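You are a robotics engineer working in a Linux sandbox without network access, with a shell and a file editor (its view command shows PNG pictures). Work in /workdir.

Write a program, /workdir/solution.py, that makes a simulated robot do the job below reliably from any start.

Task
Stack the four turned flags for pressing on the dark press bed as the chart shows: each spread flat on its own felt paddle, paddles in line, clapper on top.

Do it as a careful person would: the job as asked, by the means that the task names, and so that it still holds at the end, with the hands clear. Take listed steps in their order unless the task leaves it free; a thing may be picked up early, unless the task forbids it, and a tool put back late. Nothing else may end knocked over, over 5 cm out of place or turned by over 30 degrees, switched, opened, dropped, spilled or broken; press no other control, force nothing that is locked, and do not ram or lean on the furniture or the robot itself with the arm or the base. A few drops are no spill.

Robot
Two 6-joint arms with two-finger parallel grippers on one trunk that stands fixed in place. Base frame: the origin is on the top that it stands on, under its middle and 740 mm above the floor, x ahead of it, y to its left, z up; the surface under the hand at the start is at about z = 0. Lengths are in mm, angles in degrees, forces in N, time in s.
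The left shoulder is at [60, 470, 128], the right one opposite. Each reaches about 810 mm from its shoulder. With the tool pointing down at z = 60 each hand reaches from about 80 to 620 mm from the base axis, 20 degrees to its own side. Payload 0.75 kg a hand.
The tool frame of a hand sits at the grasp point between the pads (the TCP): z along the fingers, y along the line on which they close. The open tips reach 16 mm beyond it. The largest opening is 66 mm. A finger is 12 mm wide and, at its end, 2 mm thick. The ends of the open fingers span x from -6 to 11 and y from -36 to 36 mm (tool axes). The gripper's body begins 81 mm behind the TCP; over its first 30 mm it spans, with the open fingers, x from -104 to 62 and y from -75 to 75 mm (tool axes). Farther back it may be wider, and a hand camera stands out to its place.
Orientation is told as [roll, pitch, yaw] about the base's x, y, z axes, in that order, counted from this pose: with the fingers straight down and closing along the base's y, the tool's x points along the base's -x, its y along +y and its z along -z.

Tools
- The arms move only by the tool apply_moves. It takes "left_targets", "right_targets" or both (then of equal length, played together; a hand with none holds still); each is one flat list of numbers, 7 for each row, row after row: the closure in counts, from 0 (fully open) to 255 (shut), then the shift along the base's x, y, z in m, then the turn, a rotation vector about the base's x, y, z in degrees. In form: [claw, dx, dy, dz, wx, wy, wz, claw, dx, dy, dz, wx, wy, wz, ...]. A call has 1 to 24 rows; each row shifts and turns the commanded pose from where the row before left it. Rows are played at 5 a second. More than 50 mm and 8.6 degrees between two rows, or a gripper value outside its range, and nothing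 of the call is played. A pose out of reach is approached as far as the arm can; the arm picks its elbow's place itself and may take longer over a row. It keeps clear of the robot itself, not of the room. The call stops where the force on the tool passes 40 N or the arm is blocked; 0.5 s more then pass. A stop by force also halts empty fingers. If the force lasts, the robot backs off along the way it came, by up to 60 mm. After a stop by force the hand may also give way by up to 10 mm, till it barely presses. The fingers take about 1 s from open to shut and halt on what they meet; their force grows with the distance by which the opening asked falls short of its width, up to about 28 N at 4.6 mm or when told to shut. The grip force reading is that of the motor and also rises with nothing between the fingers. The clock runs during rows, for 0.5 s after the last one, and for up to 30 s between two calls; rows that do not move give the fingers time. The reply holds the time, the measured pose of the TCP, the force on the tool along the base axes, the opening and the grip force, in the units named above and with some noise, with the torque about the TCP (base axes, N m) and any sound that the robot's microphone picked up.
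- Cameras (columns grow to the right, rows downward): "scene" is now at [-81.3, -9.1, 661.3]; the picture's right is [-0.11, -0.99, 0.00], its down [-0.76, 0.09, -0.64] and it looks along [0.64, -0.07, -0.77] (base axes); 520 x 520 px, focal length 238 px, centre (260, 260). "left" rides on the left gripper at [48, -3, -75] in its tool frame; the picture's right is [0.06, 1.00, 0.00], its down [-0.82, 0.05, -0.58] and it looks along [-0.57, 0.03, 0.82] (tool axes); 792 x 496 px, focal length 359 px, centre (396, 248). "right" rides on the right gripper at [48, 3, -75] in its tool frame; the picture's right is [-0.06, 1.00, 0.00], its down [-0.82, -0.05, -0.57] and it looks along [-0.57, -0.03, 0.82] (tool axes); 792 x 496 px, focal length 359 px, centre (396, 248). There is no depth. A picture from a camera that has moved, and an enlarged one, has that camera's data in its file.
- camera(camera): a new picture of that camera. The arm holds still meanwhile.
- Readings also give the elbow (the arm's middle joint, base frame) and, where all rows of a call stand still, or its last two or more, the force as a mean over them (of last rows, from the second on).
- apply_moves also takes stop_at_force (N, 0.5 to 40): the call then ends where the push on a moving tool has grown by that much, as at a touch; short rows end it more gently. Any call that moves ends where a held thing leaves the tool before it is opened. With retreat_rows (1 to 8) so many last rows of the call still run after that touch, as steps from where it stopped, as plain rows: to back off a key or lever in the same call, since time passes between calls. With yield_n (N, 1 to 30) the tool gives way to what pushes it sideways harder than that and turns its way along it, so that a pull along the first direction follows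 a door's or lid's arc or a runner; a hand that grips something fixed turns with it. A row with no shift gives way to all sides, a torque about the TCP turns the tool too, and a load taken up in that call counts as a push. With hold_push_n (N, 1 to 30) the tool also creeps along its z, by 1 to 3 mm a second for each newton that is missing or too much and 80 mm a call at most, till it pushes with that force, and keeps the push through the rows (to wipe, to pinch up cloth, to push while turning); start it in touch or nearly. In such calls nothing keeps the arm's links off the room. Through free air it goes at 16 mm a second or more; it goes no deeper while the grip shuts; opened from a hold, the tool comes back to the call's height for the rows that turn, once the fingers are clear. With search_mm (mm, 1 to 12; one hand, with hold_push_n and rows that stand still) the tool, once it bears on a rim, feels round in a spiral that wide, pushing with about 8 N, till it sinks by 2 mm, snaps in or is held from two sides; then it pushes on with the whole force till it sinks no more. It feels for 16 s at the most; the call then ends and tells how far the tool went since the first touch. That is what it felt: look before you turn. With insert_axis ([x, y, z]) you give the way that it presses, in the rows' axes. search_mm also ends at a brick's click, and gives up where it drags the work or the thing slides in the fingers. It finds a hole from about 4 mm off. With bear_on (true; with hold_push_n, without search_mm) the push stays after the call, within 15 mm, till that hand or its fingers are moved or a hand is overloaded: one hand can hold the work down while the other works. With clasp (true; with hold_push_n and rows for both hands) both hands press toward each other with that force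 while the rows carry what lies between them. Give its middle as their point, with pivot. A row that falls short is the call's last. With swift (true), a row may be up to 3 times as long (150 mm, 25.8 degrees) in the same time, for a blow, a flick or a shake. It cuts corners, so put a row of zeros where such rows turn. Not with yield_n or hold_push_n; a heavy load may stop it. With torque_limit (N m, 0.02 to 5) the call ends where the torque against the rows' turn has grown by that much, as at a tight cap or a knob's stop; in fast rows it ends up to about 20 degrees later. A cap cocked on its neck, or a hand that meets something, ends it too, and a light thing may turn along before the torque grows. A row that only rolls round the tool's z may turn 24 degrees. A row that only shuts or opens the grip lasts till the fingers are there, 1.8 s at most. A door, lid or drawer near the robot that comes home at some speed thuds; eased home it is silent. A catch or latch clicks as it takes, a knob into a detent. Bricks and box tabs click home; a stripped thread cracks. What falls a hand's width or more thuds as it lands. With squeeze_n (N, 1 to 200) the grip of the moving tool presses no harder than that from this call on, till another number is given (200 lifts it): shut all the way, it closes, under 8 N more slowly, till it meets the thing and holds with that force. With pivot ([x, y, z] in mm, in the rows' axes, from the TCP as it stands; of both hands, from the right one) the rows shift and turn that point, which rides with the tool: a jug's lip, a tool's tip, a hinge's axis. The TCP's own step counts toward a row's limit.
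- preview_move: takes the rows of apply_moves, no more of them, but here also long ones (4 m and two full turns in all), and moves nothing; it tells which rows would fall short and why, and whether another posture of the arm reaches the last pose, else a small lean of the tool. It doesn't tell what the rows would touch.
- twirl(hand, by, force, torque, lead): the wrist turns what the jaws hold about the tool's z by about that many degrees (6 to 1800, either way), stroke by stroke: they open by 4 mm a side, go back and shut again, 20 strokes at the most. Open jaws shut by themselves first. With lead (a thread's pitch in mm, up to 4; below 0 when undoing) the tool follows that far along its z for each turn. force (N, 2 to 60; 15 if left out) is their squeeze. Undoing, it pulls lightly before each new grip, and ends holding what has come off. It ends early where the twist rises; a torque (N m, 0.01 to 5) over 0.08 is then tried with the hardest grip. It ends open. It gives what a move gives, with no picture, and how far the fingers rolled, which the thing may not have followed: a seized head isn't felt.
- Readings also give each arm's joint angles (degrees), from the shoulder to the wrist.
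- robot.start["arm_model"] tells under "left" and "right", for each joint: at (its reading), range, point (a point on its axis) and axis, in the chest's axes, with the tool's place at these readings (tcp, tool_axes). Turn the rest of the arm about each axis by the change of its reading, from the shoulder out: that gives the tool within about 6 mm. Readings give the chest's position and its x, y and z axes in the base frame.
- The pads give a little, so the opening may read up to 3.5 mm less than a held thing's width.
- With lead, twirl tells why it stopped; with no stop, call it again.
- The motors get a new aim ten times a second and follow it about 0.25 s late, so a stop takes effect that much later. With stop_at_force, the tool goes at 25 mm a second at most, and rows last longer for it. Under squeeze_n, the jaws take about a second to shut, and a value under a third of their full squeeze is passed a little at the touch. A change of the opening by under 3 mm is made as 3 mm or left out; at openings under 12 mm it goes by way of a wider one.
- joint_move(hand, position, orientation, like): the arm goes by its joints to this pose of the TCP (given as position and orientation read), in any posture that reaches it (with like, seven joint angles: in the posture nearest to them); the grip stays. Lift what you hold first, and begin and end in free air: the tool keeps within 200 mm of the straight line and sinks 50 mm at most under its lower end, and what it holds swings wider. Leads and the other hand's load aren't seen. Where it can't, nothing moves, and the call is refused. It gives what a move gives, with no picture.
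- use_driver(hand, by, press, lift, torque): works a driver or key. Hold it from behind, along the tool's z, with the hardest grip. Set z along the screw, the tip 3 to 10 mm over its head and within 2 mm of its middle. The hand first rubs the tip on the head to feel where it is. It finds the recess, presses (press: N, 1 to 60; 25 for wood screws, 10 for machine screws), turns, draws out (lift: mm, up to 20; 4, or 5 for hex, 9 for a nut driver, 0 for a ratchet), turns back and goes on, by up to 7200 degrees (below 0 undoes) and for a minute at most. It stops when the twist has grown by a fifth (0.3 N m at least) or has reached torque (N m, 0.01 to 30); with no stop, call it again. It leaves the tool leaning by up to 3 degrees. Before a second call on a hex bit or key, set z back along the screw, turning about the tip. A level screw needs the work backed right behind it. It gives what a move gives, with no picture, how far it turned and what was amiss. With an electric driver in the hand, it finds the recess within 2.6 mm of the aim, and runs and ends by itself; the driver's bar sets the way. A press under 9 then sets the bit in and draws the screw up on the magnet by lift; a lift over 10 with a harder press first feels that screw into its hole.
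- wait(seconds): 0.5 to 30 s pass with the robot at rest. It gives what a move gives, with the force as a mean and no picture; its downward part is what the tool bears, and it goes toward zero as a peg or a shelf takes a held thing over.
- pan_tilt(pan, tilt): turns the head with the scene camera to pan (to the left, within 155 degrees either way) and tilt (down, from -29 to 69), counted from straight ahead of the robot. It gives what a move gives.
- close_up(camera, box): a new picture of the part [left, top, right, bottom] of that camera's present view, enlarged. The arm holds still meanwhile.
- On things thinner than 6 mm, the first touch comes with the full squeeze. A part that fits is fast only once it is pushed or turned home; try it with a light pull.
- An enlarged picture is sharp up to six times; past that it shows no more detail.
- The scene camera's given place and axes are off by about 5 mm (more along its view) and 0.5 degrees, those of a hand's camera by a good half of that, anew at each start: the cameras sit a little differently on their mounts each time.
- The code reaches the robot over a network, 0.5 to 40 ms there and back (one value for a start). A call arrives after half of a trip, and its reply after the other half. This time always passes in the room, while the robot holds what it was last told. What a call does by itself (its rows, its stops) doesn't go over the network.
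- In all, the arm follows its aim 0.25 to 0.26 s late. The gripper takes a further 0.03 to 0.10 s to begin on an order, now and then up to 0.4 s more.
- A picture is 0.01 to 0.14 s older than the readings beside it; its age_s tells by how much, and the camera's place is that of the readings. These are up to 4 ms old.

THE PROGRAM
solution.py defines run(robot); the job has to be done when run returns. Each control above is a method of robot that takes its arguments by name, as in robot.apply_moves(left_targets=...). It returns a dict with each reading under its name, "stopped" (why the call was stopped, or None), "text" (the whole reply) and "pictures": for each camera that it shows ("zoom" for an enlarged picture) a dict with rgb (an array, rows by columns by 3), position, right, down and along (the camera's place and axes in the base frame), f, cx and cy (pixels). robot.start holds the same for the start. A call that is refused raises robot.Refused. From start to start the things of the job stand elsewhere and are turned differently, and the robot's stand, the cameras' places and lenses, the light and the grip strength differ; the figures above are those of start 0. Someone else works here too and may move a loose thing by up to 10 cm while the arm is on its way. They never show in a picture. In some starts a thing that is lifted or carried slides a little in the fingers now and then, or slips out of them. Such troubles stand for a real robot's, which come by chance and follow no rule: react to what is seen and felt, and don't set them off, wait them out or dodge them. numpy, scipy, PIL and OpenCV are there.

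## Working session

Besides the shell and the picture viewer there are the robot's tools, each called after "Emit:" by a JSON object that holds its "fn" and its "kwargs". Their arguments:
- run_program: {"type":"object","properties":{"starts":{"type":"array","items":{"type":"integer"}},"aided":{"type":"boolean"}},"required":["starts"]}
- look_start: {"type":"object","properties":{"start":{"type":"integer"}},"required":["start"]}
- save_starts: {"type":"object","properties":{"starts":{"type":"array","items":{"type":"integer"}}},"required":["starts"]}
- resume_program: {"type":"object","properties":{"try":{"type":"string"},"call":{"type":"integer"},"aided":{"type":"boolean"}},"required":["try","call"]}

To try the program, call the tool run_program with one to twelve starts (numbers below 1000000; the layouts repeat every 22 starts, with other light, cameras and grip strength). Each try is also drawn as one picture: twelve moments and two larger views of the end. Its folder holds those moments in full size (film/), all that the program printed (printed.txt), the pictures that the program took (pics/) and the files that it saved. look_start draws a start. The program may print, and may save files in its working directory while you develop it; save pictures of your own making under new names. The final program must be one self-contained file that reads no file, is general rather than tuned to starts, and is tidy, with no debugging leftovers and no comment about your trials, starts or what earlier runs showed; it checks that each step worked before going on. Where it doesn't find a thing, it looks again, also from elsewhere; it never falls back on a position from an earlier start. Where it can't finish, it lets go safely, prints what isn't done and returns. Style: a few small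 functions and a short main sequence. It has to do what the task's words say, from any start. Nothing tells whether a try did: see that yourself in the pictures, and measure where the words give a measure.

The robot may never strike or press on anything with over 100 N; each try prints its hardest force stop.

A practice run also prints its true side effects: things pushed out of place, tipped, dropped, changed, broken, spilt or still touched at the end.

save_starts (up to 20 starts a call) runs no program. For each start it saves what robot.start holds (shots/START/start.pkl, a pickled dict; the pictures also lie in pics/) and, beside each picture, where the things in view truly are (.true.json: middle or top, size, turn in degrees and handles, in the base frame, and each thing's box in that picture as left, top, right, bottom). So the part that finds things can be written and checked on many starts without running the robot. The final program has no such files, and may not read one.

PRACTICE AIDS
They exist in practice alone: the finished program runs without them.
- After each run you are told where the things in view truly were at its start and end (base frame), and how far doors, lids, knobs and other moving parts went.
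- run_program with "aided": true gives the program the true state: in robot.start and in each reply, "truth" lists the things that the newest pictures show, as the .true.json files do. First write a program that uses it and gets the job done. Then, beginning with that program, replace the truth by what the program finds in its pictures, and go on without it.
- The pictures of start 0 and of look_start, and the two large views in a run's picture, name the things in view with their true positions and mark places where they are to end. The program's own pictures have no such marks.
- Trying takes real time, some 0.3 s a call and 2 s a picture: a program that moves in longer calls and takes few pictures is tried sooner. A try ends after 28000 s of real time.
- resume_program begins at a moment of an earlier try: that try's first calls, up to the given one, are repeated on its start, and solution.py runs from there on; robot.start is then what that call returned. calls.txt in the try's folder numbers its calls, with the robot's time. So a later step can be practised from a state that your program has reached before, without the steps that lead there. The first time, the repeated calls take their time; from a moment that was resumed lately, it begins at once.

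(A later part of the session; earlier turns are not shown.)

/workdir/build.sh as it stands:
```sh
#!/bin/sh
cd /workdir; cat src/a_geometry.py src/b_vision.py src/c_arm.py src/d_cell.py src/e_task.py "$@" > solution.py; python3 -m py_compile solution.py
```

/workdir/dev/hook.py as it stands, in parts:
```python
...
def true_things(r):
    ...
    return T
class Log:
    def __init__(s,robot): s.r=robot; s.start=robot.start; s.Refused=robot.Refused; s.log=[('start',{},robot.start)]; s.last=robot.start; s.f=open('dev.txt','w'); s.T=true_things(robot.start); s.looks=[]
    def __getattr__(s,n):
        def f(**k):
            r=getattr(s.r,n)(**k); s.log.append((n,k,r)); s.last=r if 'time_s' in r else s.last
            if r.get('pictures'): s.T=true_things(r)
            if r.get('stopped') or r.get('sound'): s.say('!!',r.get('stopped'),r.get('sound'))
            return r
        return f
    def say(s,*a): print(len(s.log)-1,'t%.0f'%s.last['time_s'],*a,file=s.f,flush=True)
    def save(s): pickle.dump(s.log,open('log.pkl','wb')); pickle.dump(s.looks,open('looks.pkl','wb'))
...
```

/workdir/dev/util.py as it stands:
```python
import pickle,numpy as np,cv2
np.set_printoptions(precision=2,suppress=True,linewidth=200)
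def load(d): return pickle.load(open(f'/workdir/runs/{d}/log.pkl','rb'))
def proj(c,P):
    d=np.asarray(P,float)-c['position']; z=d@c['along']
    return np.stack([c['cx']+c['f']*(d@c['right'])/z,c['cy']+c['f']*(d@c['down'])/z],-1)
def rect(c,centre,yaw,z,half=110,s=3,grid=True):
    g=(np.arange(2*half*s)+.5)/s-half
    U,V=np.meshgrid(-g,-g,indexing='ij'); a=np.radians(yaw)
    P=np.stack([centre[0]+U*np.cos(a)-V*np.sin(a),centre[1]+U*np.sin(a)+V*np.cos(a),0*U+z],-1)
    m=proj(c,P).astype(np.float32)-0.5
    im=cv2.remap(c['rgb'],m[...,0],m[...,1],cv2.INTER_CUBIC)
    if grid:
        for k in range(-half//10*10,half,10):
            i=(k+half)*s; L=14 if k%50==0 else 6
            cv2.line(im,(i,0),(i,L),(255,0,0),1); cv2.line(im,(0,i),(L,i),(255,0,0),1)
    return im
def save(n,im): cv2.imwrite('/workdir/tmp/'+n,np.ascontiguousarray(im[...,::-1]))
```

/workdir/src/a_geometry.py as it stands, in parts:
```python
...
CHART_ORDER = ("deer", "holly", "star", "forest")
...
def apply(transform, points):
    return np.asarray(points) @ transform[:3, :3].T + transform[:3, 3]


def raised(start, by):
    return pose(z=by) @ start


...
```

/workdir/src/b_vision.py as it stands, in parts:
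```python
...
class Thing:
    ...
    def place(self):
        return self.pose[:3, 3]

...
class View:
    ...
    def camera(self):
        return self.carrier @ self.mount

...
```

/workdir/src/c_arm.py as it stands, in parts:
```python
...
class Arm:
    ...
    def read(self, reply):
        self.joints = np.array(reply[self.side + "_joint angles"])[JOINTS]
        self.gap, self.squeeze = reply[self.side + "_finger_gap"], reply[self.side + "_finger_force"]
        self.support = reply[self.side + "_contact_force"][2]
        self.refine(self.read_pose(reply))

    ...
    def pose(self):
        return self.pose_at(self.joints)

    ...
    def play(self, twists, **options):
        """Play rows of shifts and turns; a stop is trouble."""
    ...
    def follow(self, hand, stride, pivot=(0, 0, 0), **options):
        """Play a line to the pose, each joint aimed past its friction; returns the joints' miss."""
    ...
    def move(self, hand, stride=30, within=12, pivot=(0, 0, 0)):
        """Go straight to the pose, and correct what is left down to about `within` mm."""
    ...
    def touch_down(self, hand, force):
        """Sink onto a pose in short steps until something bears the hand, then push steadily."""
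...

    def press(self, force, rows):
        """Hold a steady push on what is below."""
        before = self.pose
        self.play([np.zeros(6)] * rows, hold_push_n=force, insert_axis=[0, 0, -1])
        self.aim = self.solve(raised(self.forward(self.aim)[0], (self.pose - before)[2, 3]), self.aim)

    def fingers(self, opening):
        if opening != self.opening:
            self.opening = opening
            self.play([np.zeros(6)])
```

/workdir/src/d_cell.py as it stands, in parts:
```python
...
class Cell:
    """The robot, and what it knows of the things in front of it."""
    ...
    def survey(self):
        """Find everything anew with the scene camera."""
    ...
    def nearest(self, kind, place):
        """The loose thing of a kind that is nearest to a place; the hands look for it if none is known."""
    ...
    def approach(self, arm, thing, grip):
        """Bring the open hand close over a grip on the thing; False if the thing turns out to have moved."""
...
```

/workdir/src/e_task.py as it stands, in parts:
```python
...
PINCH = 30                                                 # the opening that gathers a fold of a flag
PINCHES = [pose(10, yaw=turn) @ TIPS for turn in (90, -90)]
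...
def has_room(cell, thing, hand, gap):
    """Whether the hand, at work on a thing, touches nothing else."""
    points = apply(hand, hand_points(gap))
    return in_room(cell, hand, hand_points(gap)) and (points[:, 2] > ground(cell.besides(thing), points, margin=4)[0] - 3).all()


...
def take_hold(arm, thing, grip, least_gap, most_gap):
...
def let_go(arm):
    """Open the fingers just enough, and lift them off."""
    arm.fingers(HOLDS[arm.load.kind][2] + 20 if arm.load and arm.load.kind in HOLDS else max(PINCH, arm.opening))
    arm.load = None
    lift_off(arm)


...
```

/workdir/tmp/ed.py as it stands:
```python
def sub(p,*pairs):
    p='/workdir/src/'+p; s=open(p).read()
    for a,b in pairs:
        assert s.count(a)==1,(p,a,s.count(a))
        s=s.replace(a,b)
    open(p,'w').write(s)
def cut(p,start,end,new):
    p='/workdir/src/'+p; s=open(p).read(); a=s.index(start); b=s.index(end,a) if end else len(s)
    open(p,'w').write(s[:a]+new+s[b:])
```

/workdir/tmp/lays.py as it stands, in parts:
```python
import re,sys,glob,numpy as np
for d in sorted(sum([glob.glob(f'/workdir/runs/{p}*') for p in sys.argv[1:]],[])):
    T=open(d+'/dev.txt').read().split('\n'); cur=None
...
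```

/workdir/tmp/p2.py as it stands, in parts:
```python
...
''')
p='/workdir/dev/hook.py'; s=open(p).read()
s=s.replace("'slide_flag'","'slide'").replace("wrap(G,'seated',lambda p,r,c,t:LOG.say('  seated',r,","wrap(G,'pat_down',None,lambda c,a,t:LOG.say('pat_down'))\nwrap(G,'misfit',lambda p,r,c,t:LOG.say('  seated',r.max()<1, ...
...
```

View /workdir/start0/pics/000_scene.png

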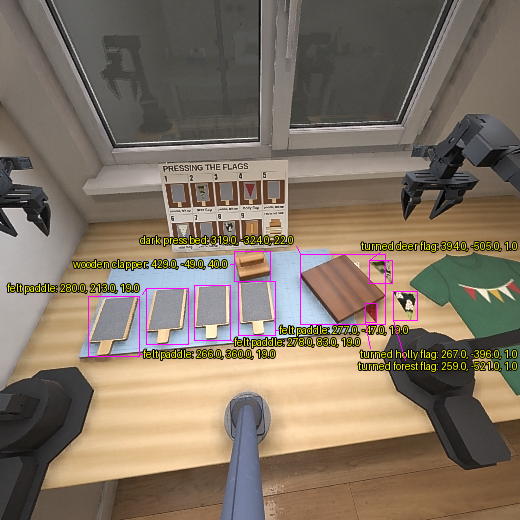

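```bash
cd /workdir && cat dev/e9.py dev/e10.py dev/e11.py; for d in runs/0[12]*/ runs/03[01]*/; do n=$(grep -c RES $d/dev.txt 2>/dev/null); echo -n "$(basename $d):$n "; done; echo; grep -h -E "RES|CASE|TRY" runs/021_start9/dev.txt runs/020_start9/dev.txt runs/022*/dev.txt | cut -c1-150 | head -60
```

```text
BEDS=[(326,-260),(315,-247),(378,-262),(325,-221),(321,-222),(357,-235),(319,-247),(312,-238)]
CONF=[(22,8,5),(30,4,5),(30,10,5),(38,2,5),(30,4,2.5),(22,4,2.5),(16,10,4),(38,8,3)]
def corners(name,ref,off):
    LOG.camera(camera='right'); O=[t for t in LOG.T if t.kind==name]
    if not O: return None,0
    return apply(inv(ref),np.array(O[0].raw['own_corners'][:3])+off),O[0].raw['lies_open']
def desc(C,o):
    if C is None: return '?'
    b=C[1]-C[0]; m=C[:2].mean(0); d=m-C[2]
    return 'z%s by %.0f ay %.0f len %.0f mid%s %s'%(C[:,2].round().astype(int),np.degrees(np.arctan2(-b[0],b[1])),np.degrees(np.arctan2(d[1],d[0])),norm(d[:2]),C.mean(0)[:2].round().astype(int),o)
def _run(robot):
    b=[t for t in LOG.T if t.kind=='bed'][0].place[:2]; n=int(np.argmin(norm(np.array(BEDS)-b,axis=1)))
    cell=Cell(robot); cell.survey(); arm=cell.right
    for rnd in range(2):
      for i,name in enumerate(CHART_ORDER):
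        c=(n*4+i+n//2)%8; op,x,force=CONF[c]
        try:
            flag=cell.nearest(name,np.zeros(3)); grip=pose(x,yaw=90)@TIPS
            if not has_room(cell,flag,flag.pose@grip,op): continue
            cell.approach(arm,flag,grip); off=flag.place-[t for t in LOG.T if t.kind==name][0].place; off[2]=0; goal=flag.pose
            arm.fingers(op); touch_down(arm,flag.pose@grip,force); arm.opening=0; t0=LOG.last['time_s']; arm.press(force,5); T=LOG.last['time_s']-t0
            take_hold(arm,flag,grip,-1,19); arm.move(raised(arm.pose,65),15); g=(arm.gap,arm.squeeze)
            h=desc(*corners(name,arm.pose@pose(z=-16,yaw=-90),off))
            arm.move(goal@pose(-30,0,65)@arm.grip,15); arm.move(goal@pose(6,0,20)@arm.grip,8,within=2.5); arm.follow(raised(goal,2)@arm.grip,4)
            arm.fingers(op); let_go(arm)
            LOG.say('RES',rnd,c,CONF[c],name[:2],'T%.0f'%T,g,'|',h,'|',desc(*corners(name,goal,off)))
            O=[t for t in LOG.T if t.kind==name][0]; flag.pose=pose(*(O.place+off)[:2],0,heading(O.pose)); flag.give=CRUMPLED
        except Trouble as e: LOG.say('RES',rnd,c,name,e); let_go(arm)
import re
def _run(robot):
    cell=Cell(robot); arm=cell.left; cell.park(arm); here=arm.forward(arm.aim)[0]
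    for z,lean,turn,claw in ((31,0,0,0),(31,0,0,128),(31,0,90,0),(31,24,0,0),(31,35,0,0),(80,0,0,0),(130,0,0,0),(31,0,-90,0)):
        out=[]
        for ang in (0,-20,-45,-70,-90):
            def at(r): return pose(60,470,z,ang)@pose(r,0,0)@pose(pitch=lean)@pose(yaw=turn)
            P=[here,at(300),at(90)]; rows=[]
            for a,b in zip(P,P[1:]):
                t=between(a,b); rows+=[claw,*t[:3]/1000,*t[3:]]
            txt=robot.preview_move(left_targets=rows)['text']; m=re.search(r'\(row (\d): (.*?); short by ([\d.]+)',txt)
            out.append((m.group(1),m.group(2)[-10:],90+float(m.group(3))) if m else txt[:40])
        LOG.say('PV',z,lean,turn,claw,out)
import time
def run(robot):
    last=None
    for i in range(50):
        r=robot.close_up(camera='scene',box=[330,170,450,290]); time.sleep(0.02)
        now=[(t['name'][5:9],*np.round(t['centre']).astype(int).tolist(),t.get('yaw'),t.get('tilt',t.get('lies_open'))) for t in r['truth'] if ('padd' in t['name'] or 'holly' in t['name']) and t['centre'][1]<0]
        if now!=last: print(i,now[1:]); last=now
    r=robot.wait(seconds=0.5); print(r['time_s'],r['left_finger_gap'])
011_start0:0 012_start0:0 013_start1:0 013_start12:0 013_start14:0 013_start16:0 013_start19:0 013_start4:0 013_start9:0 014_start9:0 015_start9:0 016_start9:6 017_start9:0 018_start9:11 019_start9:18 020_start9:3 021_start9:13 022_start12:14 022_start5:5 022_start9:4 023_start24:8 023_start25:8 023_start29:6 023_start30:8 023_start31:8 023_start32:8 023_start33:8 023_start34:8 024_start2:3 024_start3:3 024_start5:7 024_start7:0 025_start2:0 026_start3:0 027_start3: 028_start3: 029_start3: 030_start3: 031_start2:0 
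50 t58   RES deer [[53, -34, 22], [52, 35, 24], [-45, -2, 12]] 1.0
121 t155   RES holly [[44, -32, 13], [45, 41, 14], [-49, 0, 15]] 1.0
123 t156   RES holly [[44, -32, 13], [45, 41, 14], [-49, 0, 15]] 1.0
125 t157   RES holly [[44, -32, 13], [45, 41, 14], [-49, 0, 15]] 1.0
142 t181   RES holly [[42, -47, 28], [53, 24, 30], [-49, -4, 28]] 1.0
144 t182   RES holly [[42, -47, 28], [53, 24, 30], [-49, -4, 28]] 1.0
146 t183   RES holly [[42, -47, 28], [53, 24, 30], [-49, -4, 28]] 1.0
164 t208   RES holly [[41, -39, 16], [41, 33, 19], [-53, -7, 15]] 1.0
233 t296   RES star [[45, -39, 20], [52, 32, 14], [-49, 4, 12]] 1.0
298 t374   RES forest [[41, -43, 15], [54, 29, 15], [-44, 11, 12]] 1.0
300 t375   RES forest [[41, -43, 15], [54, 29, 15], [-44, 11, 12]] 1.0
302 t376   RES forest [[41, -43, 15], [54, 29, 15], [-44, 11, 12]] 1.0
319 t396   RES forest [[53, -34, 15], [48, 40, 15], [-45, 3, 12]] 1.0
49 t57   RES deer [[49, -36, 15], [52, 38, 14], [-42, -9, 13]] 1.0
64 t85   RES deer [[49, -36, 15], [52, 38, 14], [-42, -9, 13]] 1.0
79 t114   RES deer [[49, -36, 15], [52, 38, 14], [-42, -9, 13]] 1.0
85 t127   RES deer [[62, -27, 16], [34, 39, 23], [-37, -27, 13]] 1.0
87 t129   RES deer [[62, -27, 16], [34, 39, 23], [-37, -27, 13]] 1.0
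89 t131   RES deer [[62, -27, 16], [34, 39, 23], [-37, -27, 13]] 1.0
91 t132   RES deer [[62, -27, 16], [34, 39, 23], [-37, -27, 13]] 1.0
93 t133   RES deer [[62, -27, 16], [34, 39, 23], [-37, -27, 13]] 1.0
108 t167   RES deer [[59, -26, 16], [46, 45, 22], [-37, -13, 13]] 1.0
110 t168   RES deer [[59, -26, 16], [46, 45, 22], [-37, -13, 13]] 1.0
126 t191   RES deer [[54, -36, 21], [55, 32, 22], [-41, -1, 14]] 1.0
168 t245   RES holly [[60, -30, 16], [38, 39, 21], [-39, -19, 13]] 1.0
170 t247   RES holly [[60, -30, 16], [38, 39, 21], [-39, -19, 13]] 1.0
172 t248   RES holly [[60, -30, 16], [38, 39, 21], [-39, -19, 13]] 1.0
188 t268   RES holly [[65, -29, 14], [46, 34, 31], [-34, -17, 13]] 1.0
190 t269   RES holly [[65, -29, 14], [46, 34, 31], [-34, -17, 13]] 1.0
192 t270   RES holly [[65, -29, 14], [46, 34, 31], [-34, -17, 13]] 1.0
162 t172   RES deer [[63, -32, 13], [50, 41, 18], [-37, 4, 13]] 1.0
204 t228   RES holly [[49, -37, 15], [44, 37, 18], [-48, -13, 12]] 1.0
318 t395   RES star [[44, -34, 26], [56, 29, 18], [-42, 17, 15]] 1.0
320 t397   RES star [[44, -34, 26], [56, 29, 18], [-42, 17, 15]] 1.0
322 t398   RES star [[44, -34, 26], [56, 29, 18], [-42, 17, 15]] 1.0
74 t98   RES deer [[43, -37, 17], [56, 36, 16], [-42, -6, 13]] 1.0
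76 t100   RES deer [[43, -37, 17], [56, 36, 16], [-42, -6, 13]] 1.0
78 t102   RES deer [[43, -37, 17], [56, 36, 16], [-42, -6, 13]] 1.0
94 t124   RES deer [[47, -34, 24], [59, 26, 24], [-42, 8, 12]] 1.0
```

```bash
cd /workdir && sed -n 1,75p runs/032_start3/dev.txt | cut -c1-170; ls runs/032_start3; cat tmp/show.py tmp/crop.py
```

```text
2 t5     move l (340 450 290|0 t0.0) n2 [ 1.  -1.6 -7.2  0.7  0.5  0. ] F [0. 1. 4.]
7 t6 survey stack 0 boa(351 51 -0|-1 t0.0) bed(319 -249 12|13 t0.0) pad(311 87 12|-1 t0.0) pad(216 221 12|173 t0.0) pad(309 -44 12|-1 t0.0) pad(252 418 12|94 t0.0) cla(45
7 t6 move_rigid right paddle (309 -44 12|-1 t0.0) grip (-82 0 19|0 t0.0) to (327 -247 36|13 t0.0)
8 t22     move r (227 -42 106|-1 t0.0) n1 [-1.1  1.2 -2.3 -0.1  0.5  0.2] F [ -3. -10.  -1.]
9 t22   look r [ 2.7 -3.1 -0.4 -0.3  1.3 -0.9] 240/241 paddle 153/172 (309 -43 11|-1 t0.3) err[5 -2 -1|0] T0 
10 t23     move r (226 -41 56|-1 t0.0) n1 [ 2.   1.8 -1.5 -0.   0.4 -0. ] F [2. 2. 3.]
11 t23   look r [ 0.   0.1  0.4  0.1 -0.   0. ] 119/122 paddle 149/169 (308 -43 11|-1 t0.4) err[4 -1 -1|0] T0 
13 t26     move r (225 -41 31|-1 t0.0) n1 [ 0.6 -1.1 -1.   0.2  0.1 -0. ] F [1. 1. 4.]
14 t27   hold gap 29.1
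15 t28     move r (224 -41 74|-1 t0.2) n1 [-1.  -0.8  6.9  0.8 -0.3  0.1] F [-1. -0. -7.]
16 t28   look r [-0.1 -0.1  0.  -0.  -0.   0.1] 85/85 paddle 26/26 (309 -42 49|-1 t0.9) err[4 -1 1|-0] T1 
16 t28   grip change [-0.6  0.2 -0.4  0.   0.   0.4] gap 29.1
17 t31     move r (246 -266 74|14 t0.0) n1 [ 0.1 -2.9 -6.  -0.7 -0.1 -0. ] F [ 6.  7. -1.]
18 t31   look r [-0.9 -1.3 -1.6 -0.  -0.1  0.3] 85/90 paddle 26/26 (327 -243 62|14 t0.7) err[4 -1 1|-0] T1 
18 t31   grip change [-0. -0. -0.  0. -0. -0.] gap 29.1
20 t33     move r (249 -268 68|14 t0.0) n2 [-0.8  1.  -0.6 -0.   0.1  0. ] F [1. 1. 3.]
21 t33   look r [-0.6 -0.6 -0.2  0.  -0.1  0.1] 75/79 paddle 26/26 (330 -249 51|14 t0.2) err[4 -2 -0|-0] T0 
21 t33   grip change [-0. -0.  0.  0.  0. -0.] gap 29.1
22 t34     move r (249 -269 63|14 t0.0) n1 [-0.6  0.5 -0.9 -0.   0.2  0.1] F [1. 1. 3.]
23 t35       step (249 -269 58|14 t0.0) [-0.3  1.  -0.1] Fz 3.3
24 t36       step (249 -269 56|14 t0.0) [-0.6 -0.7 -0.1] Fz 3.8
25 t36       step (249 -269 54|14 t0.0) [ 0.4 -0.5  0.4] Fz 3.9
26 t37       step (249 -269 52|14 t0.0) [ 0.3 -0.5 -0.3] Fz 8.8
27 t38     press (248 -268 52|14 t0.2) gap 29.1 F [-2.4, -2.3, 3.7]
29 t41     move r (248 -268 112|14 t0.2) n1 [-0.1  0.8 -0.8  0.1 -0.  -0.1] F [ 2.  1. -6.]
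31 t42   look r [-1.3  0.1  1.6  0.1 -0.2 -0.1] 241/247 paddle 155/176 (330 -248 35|14 t0.2) err[4 -3 -1|-0] T0 
31 t42   seated True [ 0.6 -1.2  0.   0.   0.   0.2]
31 t42 DONE paddle 1
31 t42 move_flag right deer (389 -507 -0|0 t0.0) grip (10 0 16|90 t0.0) to (345 -244 47|14 t0.0)
32 t46     move r (399 -506 91|90 t0.0) n1 [ 1.  -1.6 -1.   0.1  0.  -0.3] F [-8.  1.  0.]
33 t46   look r [ 1.7 -1.2  1.   0.1 -0.3 -0.1] 284/314 deer 66/68 (390 -507 -0|-0 t0.0) err[3 -2 -0|-0] T 1.0
34 t48     move r (400 -507 41|90 t0.0) n1 [-1.5 -0.2 -3.6  0.2  0.4  0. ] F [1. 0. 4.]
35 t48   look r [-1.1 -1.8  0.   0.  -0.  -0. ] 155/157 deer 62/62 (390 -507 -0|-0 t0.0) err[3 -2 -0|-0] T 1.0
37 t51     move r (400 -507 27|90 t0.0) n1 [ 0.8 -0.3  1.1  0.2  0.2  0.2] F [2. 1. 4.]
38 t52       step (400 -507 22|90 t0.0) [0.5 0.7 1.1] Fz 3.8
39 t52       step (400 -507 20|90 t0.0) [0.6 0.6 1.3] Fz 6.6
40 t53       step (400 -507 18|90 t0.0) [-1.8  0.9 -0.7] Fz 6.1
41 t54       step (400 -507 16|90 t0.0) [-2.3  1.2 -2.6] Fz 12.3
42 t55     press (401 -508 19|90 t0.3) gap 29.9 F [-1.6, -0.9, 6.1]
43 t61     press (401 -508 19|90 t0.3) gap 2.9 F [2.7, 1.0, 8.3]
43 t61   hold gap 2.9
44 t64     move r (401 -508 133|90 t0.3) n1 [ 1.6  0.3 -0.7  0.1 -0.4 -0.2] F [ 1.  1. -6.]
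45 t64   look r [ 0.  -2.5  0.7 -0.1  0.2  0.1] 129/132 deer 62/62 (387 -509 115|0 t0.4) err[-11 -2 29|-2] T 0.66
45 t64   grip change [0. 0. 0. 0. 0. 0.] gap 2.7
46 t67     move r (327 -250 133|104 t0.3) n1 [-0.5  2.4 -1.3 -0.3  0.3  0.3] F [-6. -5. -2.]
47 t67   look r [ 0.4 -1.8 -1.   0.1  0.   0. ] 255/268 deer 62/62 (316 -256 116|14 t0.4) err[-11 -6 29|-2] T 0.6
47 t67   grip change [0. 0. 0. 0. 0. 0.] gap 2.7
48 t70     move r (363 -241 85|104 t0.3) n1 [ 1.   1.4 -0.5  0.1 -0.2 -0.3] F [-8. -5. -0.]
49 t71       step (357 -242 67|104 t0.3) [-2.3 -1.1 -2.7] Fz 4.2
51 t74     move r (359 -242 130|104 t0.3) n1 [ 0.3 -0.8  3.2  0.3 -0.5  0.3] F [-0.  0. -6.]
53 t75   look r [-0.7 -3.1  0.1  0.2 -0.1 -0. ] 493/524 deer 62/66 (353 -243 47|19 t0.0) err[3 -1 -1|2] T 1.0
53 t75   RES deer [[54, -39, 13], [57, 36, 13], [-37, -6, 12]] 1.0 62/66
53 t75   seated True [ 7.4 -0.4  0.   0.   0.   5. ]
53 t75 DONE deer 2
53 t75 move_rigid right paddle (310 87 12|-1 t0.0) grip (-88 0 19|0 t12.0) to (329 -249 49|14 t0.0)
54 t81     move r (207 88 105|-1 t12.0) n1 [-1.  -0.1  0.9  0.6 -0.1 -0. ] F [ -3. -20.  -4.]
55 t81   look r [-1.6  2.1 -0.7  0.2  0.2  0. ] 295/310 paddle 160/180 (311 87 11|-1 t0.3) err[6 -2 -1|-0] T0 
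56 t82     move r (218 88 56|-1 t12.0) n1 [ 1.2  0.7  9.6  1.  -0.2 -0.2] F [ 4. 21. -0.]
57 t82   look r [ 0.   0.6  0.3 -0.  -0.1 -0.1] 223/254 paddle 152/173 (311 86 12|-1 t0.4) err[6 -2 -0|-0] T0 
59 t85     move r (223 88 31|-1 t12.0) n1 [-0.9  0.5  0.6  0.   0.2 -0.3] F [ 3. 15. -2.]
60 t86   hold gap 29.1
61 t88     move r (224 88 107|-1 t12.0) n1 [ 0.5 -2.2 -6.8 -0.9 -0.1 -0.2] F [ -4. -16.  -4.]
62 t88   look r [-0.1  0.1 -0.3 -0.2 -0.   0.1] 138/142 paddle 25/25 (311 89 96|-1 t1.0) err[6 -2 1|-1] T1 
62 t88   grip change [-0.7  0.1 -0.6  0.   0.1  0.1] gap 29.1
63 t92     move r (245 -269 106|14 t11.9) n1 [-0.6  0.7 -6.3 -0.8  0.2  0.3] F [ 4.  8. -0.]
64 t92   look r [-3.5 -0.6  0.1 -0.1 -0.1  0.4] 207/219 paddle 25/25 (330 -249 95|14 t0.9) err[6 -2 1|-0] T1 
64 t92   grip change [-0.1 -0.  -0.   0.  -0.  -0. ] gap 29.1
67 t95     move r (243 -269 81|14 t11.9) n3 [ 0.5 -0.4  1.  -0.1  0.2 -0. ] F [1. 0. 4.]
68 t95   look r [-0.9  0.1  0.2  0.1 -0.2  0.1] 156/164 paddle 25/25 (327 -248 63|14 t0.3) err[3 -2 1|-0] T0 
68 t95   grip change [ 0. -0.  0. -0.  0. -0.] gap 29.1
70 t97     move r (243 -269 76|14 t11.9) n2 [-0.  -0.8 -0.3 -0.1  0.1  0. ] F [-0.  1.  4.]
71 t98       step (243 -269 71|14 t11.9) [ 0.4  0.4 -0.2] Fz 3.5
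72 t98       step (243 -269 69|14 t11.9) [-0.2  0.7 -0.7] Fz 4.2
73 t99       step (243 -269 67|14 t11.9) [-0.6  0.1 -1.4] Fz 5.0
74 t100       step (243 -269 65|14 t11.9) [-0.6  0.2 -2.4] Fz 10.8
calls.txt
dev.txt
film
film.png
log.pkl
looks.pkl
pics
printed.txt
solution.py
# usage: show.py run cols scale call...
exec(open('/workdir/tmp/common.py').read())
import pickle
run_,cols,sc=sys.argv[1],int(sys.argv[2]),float(sys.argv[3]); L=load(run_); K={k['call']:k for k in pickle.load(open(f'/workdir/runs/{run_}/looks.pkl','rb'))}; ims=[]
for c in sys.argv[4:]:
    raw=c.endswith('r'); c=int(c.strip('r')); P=list(L[c][2]['pictures'].values())[0]; im=P['rgb'].copy()
    if c in K and not raw:
        k=K[c]; v=View(P,k['carrier'],k['mount'])
        for f in moving_parts(k['gap']): v.mask(apply(k['carrier'],f))
        T=[Thing(a,b) for a,b,_,_ in k['things']]
        for t,(_,_,m,s) in zip(T,k['things']): t.matched,t.shown=m,s
        im=draw(v,im,T); cv2.drawContours(im,cv2.findContours(np.uint8(v.clear),cv2.RETR_LIST,cv2.CHAIN_APPROX_SIMPLE)[0],-1,(0,255,0),1)
    im=cv2.resize(im,(int(792*sc),int(496*sc)),interpolation=cv2.INTER_AREA); cv2.putText(im,str(c),(5,20),0,.7,(255,255,0),2); ims.append(im)
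ims+=[ims[0]*0]*(-len(ims)%cols)
save('a.png',np.vstack([np.hstack(ims[i:i+cols]) for i in range(0,len(ims),cols)]))
# usage: crop.py run cols x0 y0 x1 y1 scale call...
import sys; sys.path.insert(0,'/workdir/dev')
from util import load,save
import cv2,numpy as np
L=load(sys.argv[1]); cols=int(sys.argv[2]); x0,y0,x1,y1=map(int,sys.argv[3:7]); sc=float(sys.argv[7]); ims=[]
for c in sys.argv[8:]:
    im=cv2.resize(list(L[int(c)][2]['pictures'].values())[0]['rgb'][y0:y1,x0:x1],None,fx=sc,fy=sc,interpolation=cv2.INTER_CUBIC); cv2.putText(im,c,(5,20),0,.7,(255,255,0),2); ims.append(im)
ims+=[ims[0]*0]*(-len(ims)%cols)
save('a.png',np.vstack([np.hstack(ims[i:i+cols]) for i in range(0,len(ims),cols)]))
```

```bash
cd /workdir && grep -h RES runs/023*/dev.txt | cut -d' ' -f4- | sort -k2,2 -k1,1 | sed 's/  */ /g' | awk '{print}' | cut -c1-175 | grep "^0" ; cat dev/util.py | head -20
```

```text
0 0 (22, 8, 5) de T6 (1.2, 24.6) | z[-21 7 -49] by 14 ay -23 len 66 mid[ 3 15] 0.8 | z[3 5 1] by 12 ay 4 len 94 mid[7 2] 1.0
0 0 (22, 8, 5) ho T6 (3.2, 6.6) | z[-17 -18 -62] by 1 ay -1 len 42 mid[1 0] 0.58 | z[1 1 0] by -0 ay -0 len 94 mid[3 0] 1.0
0 0 (22, 8, 5) st T2 (1.2, 32.9) | z[ 11 16 -21] by 8 ay -21 len 76 mid[-6 14] 0.88 | z[7 6 1] by 3 ay -3 len 95 mid[6 3] 1.0
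0 0 forest the right arm was stopped: stopped in row 3 (right hand): the held thing left the tool; the commanded pose is now the measured one
0 1 (30, 4, 5) de T2 (0.0, 18.2) | z[-67 -66 -67] by 1 ay 1 len 100 mid[9 1] 1.0 | z[1 1 0] by 1 ay 1 len 100 mid[16 0] 1.0
0 1 (30, 4, 5) fo T6 (2.9, 7.5) | z[-19 -17 -62] by -2 ay 1 len 38 mid[3 0] 0.55 | z[1 1 1] by -1 ay 2 len 94 mid[ 3 -1] 1.0
0 1 (30, 4, 5) ho T6 (3.2, 6.3) | z[-16 -18 -60] by 2 ay 1 len 45 mid[ 3 -1] 0.62 | z[1 1 0] by 0 ay 1 len 95 mid[ 3 -1] 1.0
0 1 (30, 4, 5) st T4 (1.5, 33.1) | z[ 16 19 -24] by 5 ay 1 len 82 mid[-4 0] 0.92 | z[16 14 3] by -2 ay 0 len 95 mid[ 2 -1] 1.0
0 2 (30, 10, 5) de T6 (2.9, 9.2) | z[-16 -16 -60] by -2 ay 1 len 39 mid[-3 -2] 0.55 | z[1 1 1] by 0 ay 1 len 98 mid[0 1] 1.0
0 2 (30, 10, 5) fo T6 (6.1, 15.2) | z[ -6 -5 -39] by -1 ay 1 len 71 mid[-7 1] 0.8 | z[1 1 0] by -1 ay 0 len 93 mid[1 0] 1.0
0 2 (30, 10, 5) ho T2 (6.2, 14.7) | z[-10 -9 -37] by -2 ay -0 len 72 mid[-6 1] 0.79 | z[1 1 0] by -1 ay -1 len 96 mid[2 1] 1.0
0 2 (30, 10, 5) st T2 (2.3, 25.1) | z[ 5 -7 -33] by 0 ay 4 len 67 mid[-9 -2] 0.68 | z[4 1 1] by -0 ay -0 len 92 mid[2 0] 1.0
0 3 (38, 2, 5) de T2 (2.2, 31.7) | z[-16 -17 -32] by -5 ay -0 len 67 mid[-5 -2] 0.62 | z[1 1 0] by 0 ay -1 len 88 mid[7 0] 1.0
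0 3 (38, 2, 5) fo T2 (6.4, 14.7) | z[-13 -15 -18] by 1 ay 4 len 72 mid[-3 -1] 0.79 | z[1 1 0] by 1 ay 1 len 93 mid[3 0] 1.0
0 3 (38, 2, 5) ho T6 (3.1, 9.2) | z[-18 -16 -42] by -4 ay 0 len 30 mid[-5 -1] 0.45 | z[1 1 1] by -4 ay -2 len 87 mid[-2 -1] 1.0
0 4 (30, 4, 2.5) de T6 (3.5, 5.6) | z[-17 -18 -60] by -0 ay -1 len 47 mid[ 5 -1] 0.6 | z[1 1 1] by -0 ay -1 len 95 mid[4 0] 1.0
0 4 (30, 4, 2.5) fo T6 (1.9, 4.1) | z[ 4 10 -44] by 2 ay -2 len 76 mid[2 1] 0.89 | z[7 9 1] by -1 ay -1 len 97 mid[1 0] 1.0
0 4 (30, 4, 2.5) ho T6 (3.2, 5.5) | z[-22 -21 -63] by -3 ay -1 len 41 mid[-2 0] 0.58 | z[1 1 1] by -2 ay -1 len 94 mid[-1 -3] 1.0
0 4 (30, 4, 2.5) st T6 (1.6, 33.0) | z[ 0 11 7] by 25 ay -11 len 65 mid[-5 12] 0.76 | z[3 9 1] by 10 ay -4 len 87 mid[1 4] 1.0
0 5 (22, 4, 2.5) de T6 (2.9, 9.8) | z[-20 -17 -64] by -3 ay 2 len 28 mid[6 0] 0.47 | z[1 1 1] by -1 ay -0 len 94 mid[0 0] 1.0
0 5 (22, 4, 2.5) fo T2 (1.6, 33.3) | z[-16 -12 -3] by -18 ay -5 len 82 mid[-5 -5] 0.87 | z[1 3 0] by -2 ay -1 len 93 mid[ 3 -1] 1.0
0 5 (22, 4, 2.5) ho T6 (2.7, 8.8) | z[-20 -19 -65] by 1 ay 0 len 33 mid[5 0] 0.5 | z[0 0 2] by 1 ay 0 len 95 mid[4 0] 1.0
0 5 (22, 4, 2.5) st T6 (0.0, 24.8) | z[-72 -73 -73] by 9 ay 9 len 98 mid[-11 -3] 1.0 | z[1 1 1] by 9 ay 8 len 98 mid[-7 -2] 1.0
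0 6 (16, 10, 4) de T2 (0.0, 26.1) | z[-65 -65 -66] by 3 ay 3 len 100 mid[-10 0] 1.0 | z[1 1 1] by 3 ay 3 len 100 mid[-1 0] 1.0
0 6 (16, 10, 4) fo T2 (0.0, 24.9) | z[-76 -76 -76] by 6 ay 7 len 98 mid[-16 -4] 1.0 | z[1 1 0] by 6 ay 7 len 98 mid[-3 -2] 1.0
0 6 (16, 10, 4) ho T2 (0.0, 16.6) | z[-69 -69 -69] by 2 ay 2 len 100 mid[-6 -1] 1.0 | z[1 1 0] by 2 ay 3 len 100 mid[ 6 -1] 1.0
0 6 (16, 10, 4) st T2 (0.0, 20.6) | z[-68 -68 -66] by -7 ay -6 len 97 mid[-8 1] 1.0 | z[1 1 1] by -6 ay -5 len 97 mid[6 1] 1.0
0 7 (38, 8, 3) de T2 (2.0, 33.2) | z[ -4 -2 -52] by 24 ay -10 len 45 mid[ 2 10] 0.58 | z[1 4 1] by 9 ay -6 len 87 mid[2 5] 1.0
0 7 (38, 8, 3) fo T2 (5.1, 21.0) | z[ -7 -7 -46] by -3 ay 1 len 64 mid[-4 0] 0.67 | z[1 1 0] by -1 ay 0 len 94 mid[ 0 -1] 1.0
0 7 (38, 8, 3) ho T6 (1.9, 32.5) | z[ -7 -9 -30] by -7 ay -2 len 75 mid[-7 -1] 0.71 | z[5 0 1] by -5 ay 1 len 86 mid[-2 -3] 0.88
0 7 (38, 8, 3) st T2 (6.1, 15.4) | z[ -6 -7 -39] by -1 ay -3 len 70 mid[-4 0] 0.74 | z[1 1 0] by -0 ay -1 len 96 mid[ 0 -1] 1.0
import pickle,numpy as np,cv2
np.set_printoptions(precision=2,suppress=True,linewidth=200)
def load(d): return pickle.load(open(f'/workdir/runs/{d}/log.pkl','rb'))
def proj(c,P):
    d=np.asarray(P,float)-c['position']; z=d@c['along']
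    return np.stack([c['cx']+c['f']*(d@c['right'])/z,c['cy']+c['f']*(d@c['down'])/z],-1)
def rect(c,centre,yaw,z,half=110,s=3,grid=True):
    g=(np.arange(2*half*s)+.5)/s-half
    U,V=np.meshgrid(-g,-g,indexing='ij'); a=np.radians(yaw)
    P=np.stack([centre[0]+U*np.cos(a)-V*np.sin(a),centre[1]+U*np.sin(a)+V*np.cos(a),0*U+z],-1)
    m=proj(c,P).astype(np.float32)-0.5
    im=cv2.remap(c['rgb'],m[...,0],m[...,1],cv2.INTER_CUBIC)
    if grid:
        for k in range(-half//10*10,half,10):
            i=(k+half)*s; L=14 if k%50==0 else 6
            cv2.line(im,(i,0),(i,L),(255,0,0),1); cv2.line(im,(0,i),(L,i),(255,0,0),1)
    return im
def save(n,im): cv2.imwrite('/workdir/tmp/'+n,np.ascontiguousarray(im[...,::-1]))
```

```bash
cd /workdir && grep -h END runs/032*/dev.txt | cut -c1-300; cat runs/032_start3/printed.txt | head; python3 - <<'E'
import pickle
L=pickle.load(open('/workdir/runs/032_start3/log.pkl','rb'))
seen={}
for i,(n,k,r) in enumerate(L):
    if r.get('pictures'):
        for t in r.get('truth',[]):
            if 'flag' in t['name']: seen.setdefault(t['name'],[]).append((i,t['lies_open']))
for k,v in seen.items(): print(k,v[-14:])
print([t for t in L[53][2]['truth'] if 'deer' in t['name']])
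E
```

```text
134 t138 END p[-17 147   0   0] c[ 136 -259    0  -81] p[  38 -533   22   27] p[  39 -538   36   24] deer[[76, -7, 20], [76, 50, 20], [-12, 18, 15]] 0.92 holly[[-82, -87, -33], [-46, -21, -33], [-151, -6, -34]] 1.0 star[[37, -141, -33], [69, -72, -33], [-37, -63, -34]] 1.0 forest[[-144, -197, -47], 
210 t278 END c[ 145 -326    0   90] p[  32 -646   23  -15] p[  31 -647   37  -16] p[  29 -647   50  -15] deer? holly? star[[112, -96, -34], [94, -22, -34], [6, -82, -35]] 1.0 forest[[-4, -259, -34], [3, -184, -34], [-100, -214, -35]] 1.0
195 t254 END c[ 148 -402    0   80] p[  -4 -653   24  -51] p[  -2 -652   37  -50] p[  -2 -651   50  -50] deer? holly? star[[50, -35, 14], [51, 41, 14], [-47, 3, 15]] 1.0 forest[[152, -262, -35], [121, -193, -35], [47, -269, -36]] 1.0
343 t426 END p[ 1 -1 13  0] p[-1 -1 26  0] p[-5 -1 40  2] c[-5 -2 53  1] deer? holly? star? forest?
319 t408 END p[ 0  1 13  0] p[ 1  2 26  0] p[ 0  1 39  1] c[-3  5 53  1] deer? holly? star? forest?
355 t461 END p[ 2  2 13  0] p[-1  3 26  0] p[-2  1 39  0] c[-4  2 53  0] deer? holly? star? forest[[69, -41, 19], [71, 32, 15], [-28, -2, 14]] 1.0
The stack is complete.
turned deer flag [(278, 1.0), (285, 1.0), (288, 1.0), (293, 1.0), (308, 1.0), (311, 1.0), (313, 1.0), (321, 1.0), (323, 1.0), (328, 1.0), (337, 1.0), (340, 1.0), (341, 1.0), (342, 1.0)]
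turned holly flag [(278, 1.0), (285, 1.0), (288, 1.0), (293, 1.0), (308, 1.0), (311, 1.0), (313, 1.0), (321, 1.0), (323, 1.0), (328, 1.0), (337, 1.0), (340, 1.0), (341, 1.0), (342, 1.0)]
turned star flag [(278, 1.0), (285, 1.0), (288, 1.0), (293, 1.0), (308, 1.0), (311, 1.0), (313, 1.0), (321, 1.0), (323, 1.0), (328, 1.0), (337, 1.0), (340, 1.0), (341, 1.0), (342, 1.0)]
turned forest flag [(278, 0.96), (285, 0.96), (288, 0.96), (293, 0.96), (308, 0.96), (311, 0.96), (313, 0.96), (321, 0.96), (323, 0.96), (328, 1.0), (337, 1.0), (340, 1.0), (341, 1.0), (342, 1.0)]
[{'name': 'turned deer flag', 'centre': [356.0, -239.0, 50.0], 'corners': [[291.0, -260.0, 48.0], [291.0, -260.0, 48.0], [387.0, -270.0, 49.0], [372.0, -197.0, 49.0]], 'top_z': 59.0, 'own_corners': [[387.0, -270.0, 49.0], [372.0, -197.0, 49.0], [291.0, -260.0, 48.0], [291.0, -260.0, 48.0]], 'lies_open': 1.0}]
```

View /workdir/runs/032_start3/film.png

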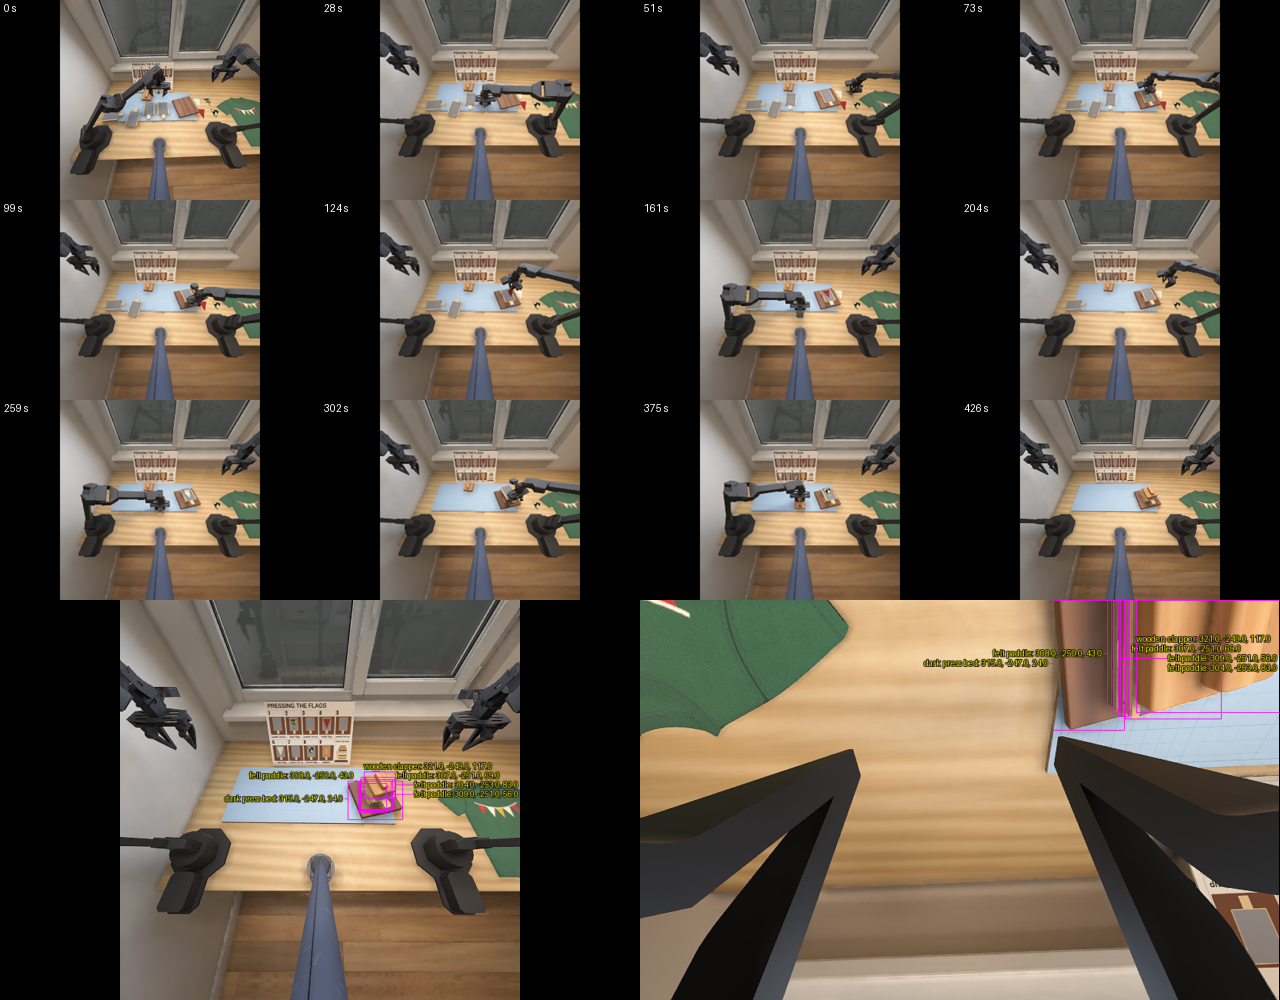

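```bash
cd /workdir && cat > tmp/final.py <<'E'
# final lie of each flag on its own paddle, from the last picture that lists it
import sys,glob,pickle
exec(open('/workdir/src/a_geometry.py').read()); exec(open('/workdir/src/b_vision.py').read())
s=open('/workdir/dev/hook.py').read(); exec(s[:s.index('class Log')])
for d in sorted(sum([glob.glob(f'/workdir/runs/{p}*') for p in sys.argv[1:]],[])):
    L=pickle.load(open(d+'/log.pkl','rb')); out={}
    for i,(n,k,r) in enumerate(L):
        if not r.get('pictures'): continue
        T=true_things(r); P=[t for t in T if t.kind=='paddle']
        for o in T:
            if o.kind in CHART_ORDER and o.place[2]>35:
                below=[p for p in P if 5<o.place[2]-p.place[2]<24 and norm((p.place-o.place)[:2])<60]
                if below:
                    p=min(below,key=lambda p:abs(o.place[2]-p.place[2]-12)); C=apply(inv(p.pose),o.raw['own_corners'][:3])
                    out[o.kind]='%s@%d len %.0f w %.0f base %.0f tip %.0f y %.0f %.0f top %.0f o%.2f'%(o.kind[:2],i,norm((C[:2].mean(0)-C[2])[:2]),norm((C[0]-C[1])[:2]),C[:2,0].mean(),C[2,0],C[0,1],C[1,1],o.raw['top_z']-p.place[2],o.raw['lies_open'])
    print(d[-11:],len(L)); [print('   ',v) for v in out.values()]
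E
python3 tmp/final.py 032 024_start5
```

```text
/024_start5 364
    de@362 len 99 w 76 base 48 tip -51 y -35 41 top 13 o1.00
    ho@362 len 100 w 75 base 50 tip -50 y -38 37 top 13 o1.00
    st@345 len 97 w 74 base 54 tip -43 y -41 33 top 13 o1.00
    fo@362 len 97 w 73 base 51 tip -44 y -40 31 top 14 o1.00
/032_start0 135
    de@134 len 89 w 57 base 76 tip -12 y -7 50 top 20 o0.92
032_start18 211
    de@209 len 93 w 68 base 50 tip -43 y -37 28 top 15 o1.00
    ho@209 len 92 w 61 base 63 tip -28 y -31 30 top 17 o1.00
/032_start2 196
    de@194 len 99 w 76 base 53 tip -46 y -36 39 top 13 o1.00
    ho@194 len 98 w 75 base 56 tip -42 y -40 35 top 13 o1.00
    st@195 len 98 w 75 base 51 tip -47 y -35 41 top 19 o1.00
/032_start3 344
    de@342 len 99 w 75 base 58 tip -41 y -39 37 top 13 o1.00
    ho@342 len 97 w 74 base 54 tip -43 y -38 36 top 13 o1.00
    st@342 len 88 w 68 base 47 tip -41 y -29 38 top 15 o1.00
    fo@342 len 98 w 69 base 53 tip -45 y -37 32 top 14 o1.00
/032_start4 320
    de@318 len 100 w 75 base 53 tip -47 y -38 37 top 13 o1.00
    ho@318 len 99 w 75 base 41 tip -58 y -38 37 top 13 o1.00
    st@313 len 97 w 75 base 46 tip -51 y -38 37 top 13 o1.00
    fo@318 len 99 w 75 base 55 tip -44 y -37 38 top 14 o1.00
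/032_start7 356
    de@354 len 98 w 74 base 60 tip -38 y -35 40 top 13 o1.00
    ho@354 len 99 w 74 base 49 tip -50 y -39 35 top 13 o1.00
    st@354 len 99 w 74 base 50 tip -49 y -37 37 top 13 o1.00
    fo@355 len 98 w 73 base 70 tip -28 y -41 32 top 19 o1.00
```

```bash
cd /workdir && python3 - <<'E'
import pickle,glob
for d in ['032_start2','032_start7','032_start3','032_start18','032_start4']:
    L=pickle.load(open(f'/workdir/runs/{d}/log.pkl','rb')); row=[]
    for i,(n,k,r) in enumerate(L):
        if n=='apply_moves' and 'right_targets' in k and k['right_targets'][0]==255:
            row.append('%.1f/%.0f'%(r['right_finger_gap'],r['right_finger_force']))
        elif row and n=='apply_moves':
            if not row[0].startswith(('29','28','25','26')): print(d,i,' '.join(row))
            else: pad=row[0]
            row=[]
    print('paddle',pad)
L=pickle.load(open(f'/workdir/runs/032_start3/log.pkl','rb'))
print(L[43][2]['text'])
E
```

```text
032_start2 50 6.8/11 6.5/11 6.5/11 6.5/11 6.5/11
032_start2 102 6.5/13 6.2/13 6.0/12 6.0/13 6.0/12
032_start2 174 6.5/17 6.0/17 5.8/15 5.8/15 5.8/15
paddle 29.2/21
032_start7 53 1.9/34 1.9/33 1.9/33 1.9/33 1.9/32
032_start7 107 6.1/15 1.9/33 1.9/33 1.9/33 1.9/33
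032_start7 192 2.5/11 2.5/11 2.5/11 2.5/12 2.5/11
032_start7 215 1.9/4 1.9/4 1.9/4 1.9/4 1.9/4 1.9/4
032_start7 288 6.1/17 6.1/16 1.9/33 1.9/33 1.9/33
032_start7 346 23.6/33 23.6/33 23.6/33 23.6/34 23.6/34 23.6/33 23.6/33 23.6/33 23.6/33 23.6/33 23.6/33 23.6/33 23.6/33 23.6/34
paddle 29.1/32
032_start3 50 2.9/11 2.7/10 2.7/11 2.7/11 2.7/11
032_start3 98 2.3/33 2.2/33 2.2/33 2.2/33 2.2/34
032_start3 173 3.2/6 2.0/33 2.0/34 2.0/33 2.0/32
032_start3 269 5.5/20 2.1/34 2.1/32 2.0/34 2.1/33
032_start3 334 23.5/33 23.5/33 23.5/33 23.5/33 23.5/33 23.5/33 23.5/33 23.5/33 23.5/33 23.5/33 23.5/33 23.5/33
paddle 29.1/33
032_start18 48 2.4/8 2.4/9 2.4/8 2.4/8 2.4/8
032_start18 93 0.0/26 0.0/26 0.0/26 0.0/26 0.0/26 0.0/26 0.0/26 0.0/26
032_start18 112 6.2/17 1.9/32 1.9/33 1.9/33 1.9/33
paddle 29.2/33
032_start4 65 6.5/16 6.1/16 6.0/16 6.0/15 6.0/15
032_start4 115 3.2/6 3.2/6 3.2/7 3.2/7 3.2/7
032_start4 187 3.2/4 3.1/4 3.1/4 3.1/3 3.1/4
032_start4 283 6.5/15 6.3/15 6.1/14 6.1/14 6.1/14
032_start4 310 23.6/27 23.6/27 23.6/27 23.6/27 23.6/27 23.6/27 23.6/27 23.6/27 23.6/27 23.6/27 23.6/27 23.6/26 23.6/27 23.6/27
paddle 29.2/28
time_s: 61.3
left_position: [340.2, 451.1, 293.1]
left_orientation: [-0.6, 0.1, -0.1]
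left_contact_force: [-1.2, 0.3, -0.7]
left_mean force: [-0.63, 0.1, -0.25]
left_ft_torque: [0.0, 0.01, -0.03]
left_finger_gap: 66.0
left_finger_force: 0.0
left_joint angles: [3.4, -13.7, 0.0, 92.3, 0.6, 101.5, 3.4]
left_elbow: [46.9, 470.9, 434.0]
right_position: [398.0, -506.7, 17.6]
right_orientation: [-0.5, 0.4, 90.9]
right_contact_force: [2.7, 1.0, 8.3]
right_mean force: [1.92, 0.89, 8.92]
right_ft_torque: [-0.06, 0.03, -0.01]
right_finger_gap: 2.9
right_finger_force: 10.8
right_joint angles: [-6.0, 10.0, 0.0, 120.8, -0.6, 48.6, -96.5]
right_elbow: [170.0, -481.0, 413.1]
right joints allow a turn about the tool's z of: [270.0, -70.0]
chest position: [0.0, -0.0, 128.0]
chest axes: [[1.0, 0.0, 0.0001], [0.0, 1.0, -0.0002], [-0.0001, 0.0002, 1.0]]
head pan, tilt: [-0.1, 58.0]
```

```bash
cd /workdir && python3 - <<'E'
exec(open('tmp/ed.py').read())
sub('c_arm.py',
('''    def press(self, force, rows):
        """Hold a steady push on what is below."""
        before = self.pose
        self.play([np.zeros(6)] * rows, hold_push_n=force, insert_axis=[0, 0, -1])''',
'''    def press(self, force, rows, **options):
        """Hold a steady push on what is below."""
        before = self.pose
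        self.play([np.zeros(6)] * rows, hold_push_n=force, insert_axis=[0, 0, -1], **options)'''))
E
cat > dev/e12.py <<'E'
SQ=[5,9,13,7]
def corners(name,ref,off):
    LOG.camera(camera='right'); O=[t for t in LOG.T if t.kind==name]
    if not O: return None,0
    return apply(inv(ref),np.array(O[0].raw['own_corners'][:3])+off),O[0].raw['lies_open'],O[0].raw['top_z']
def desc(C,o,top=0):
    if C is None: return '?'
    b=C[1]-C[0]; m=C[:2].mean(0); d=m-C[2]
    return 'z%s ay %.0f len %.0f w %.0f base %.0f top %.0f %s'%(C[:,2].round().astype(int),np.degrees(np.arctan2(d[1],d[0])),norm(d[:2]),norm(b[:2]),m[0],top,o)
def _run(robot):
    b=[t for t in LOG.T if t.kind=='bed'][0].place[:2]; n=int(b.sum())
    cell=Cell(robot); cell.survey(); arm=cell.right
    for i,name in enumerate(CHART_ORDER):
        sq=SQ[(i+n)%4]
        try:
            flag=cell.nearest(name,np.zeros(3)); grip=PINCHES[0]
            if not has_room(cell,flag,flag.pose@grip,30): continue
            cell.approach(arm,flag,grip); off=flag.place-[t for t in LOG.T if t.kind==name][0].place; off[2]=0; goal=flag.pose
            arm.fingers(PINCH); arm.touch_down(flag.pose@grip,5); arm.opening=0; t0=LOG.last['time_s']; arm.press(5,5,squeeze_n=sq); T=LOG.last['time_s']-t0
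            cell.pinched.add(name); g=[(arm.gap,arm.squeeze)]
            take_hold(arm,flag,grip,-1,19); arm.move(raised(arm.pose,65),15); g.append((arm.gap,arm.squeeze))
            arm.move(goal@pose(-30,0,65)@arm.grip,15); arm.move(goal@pose(6,0,20)@arm.grip,8,within=2.5); arm.follow(raised(goal,2)@arm.grip,4); g.append((arm.gap,arm.squeeze))
            let_go(arm); arm.play([np.zeros(6)],squeeze_n=200)
            LOG.say('RES',sq,name[:2],'T%.0f'%T,g,'|',desc(*corners(name,goal,off)))
        except Trouble as e: LOG.say('RES',sq,name,e); let_go(arm)
E
./build.sh dev/hook.py dev/e12.py
```

```text
(no output)
```

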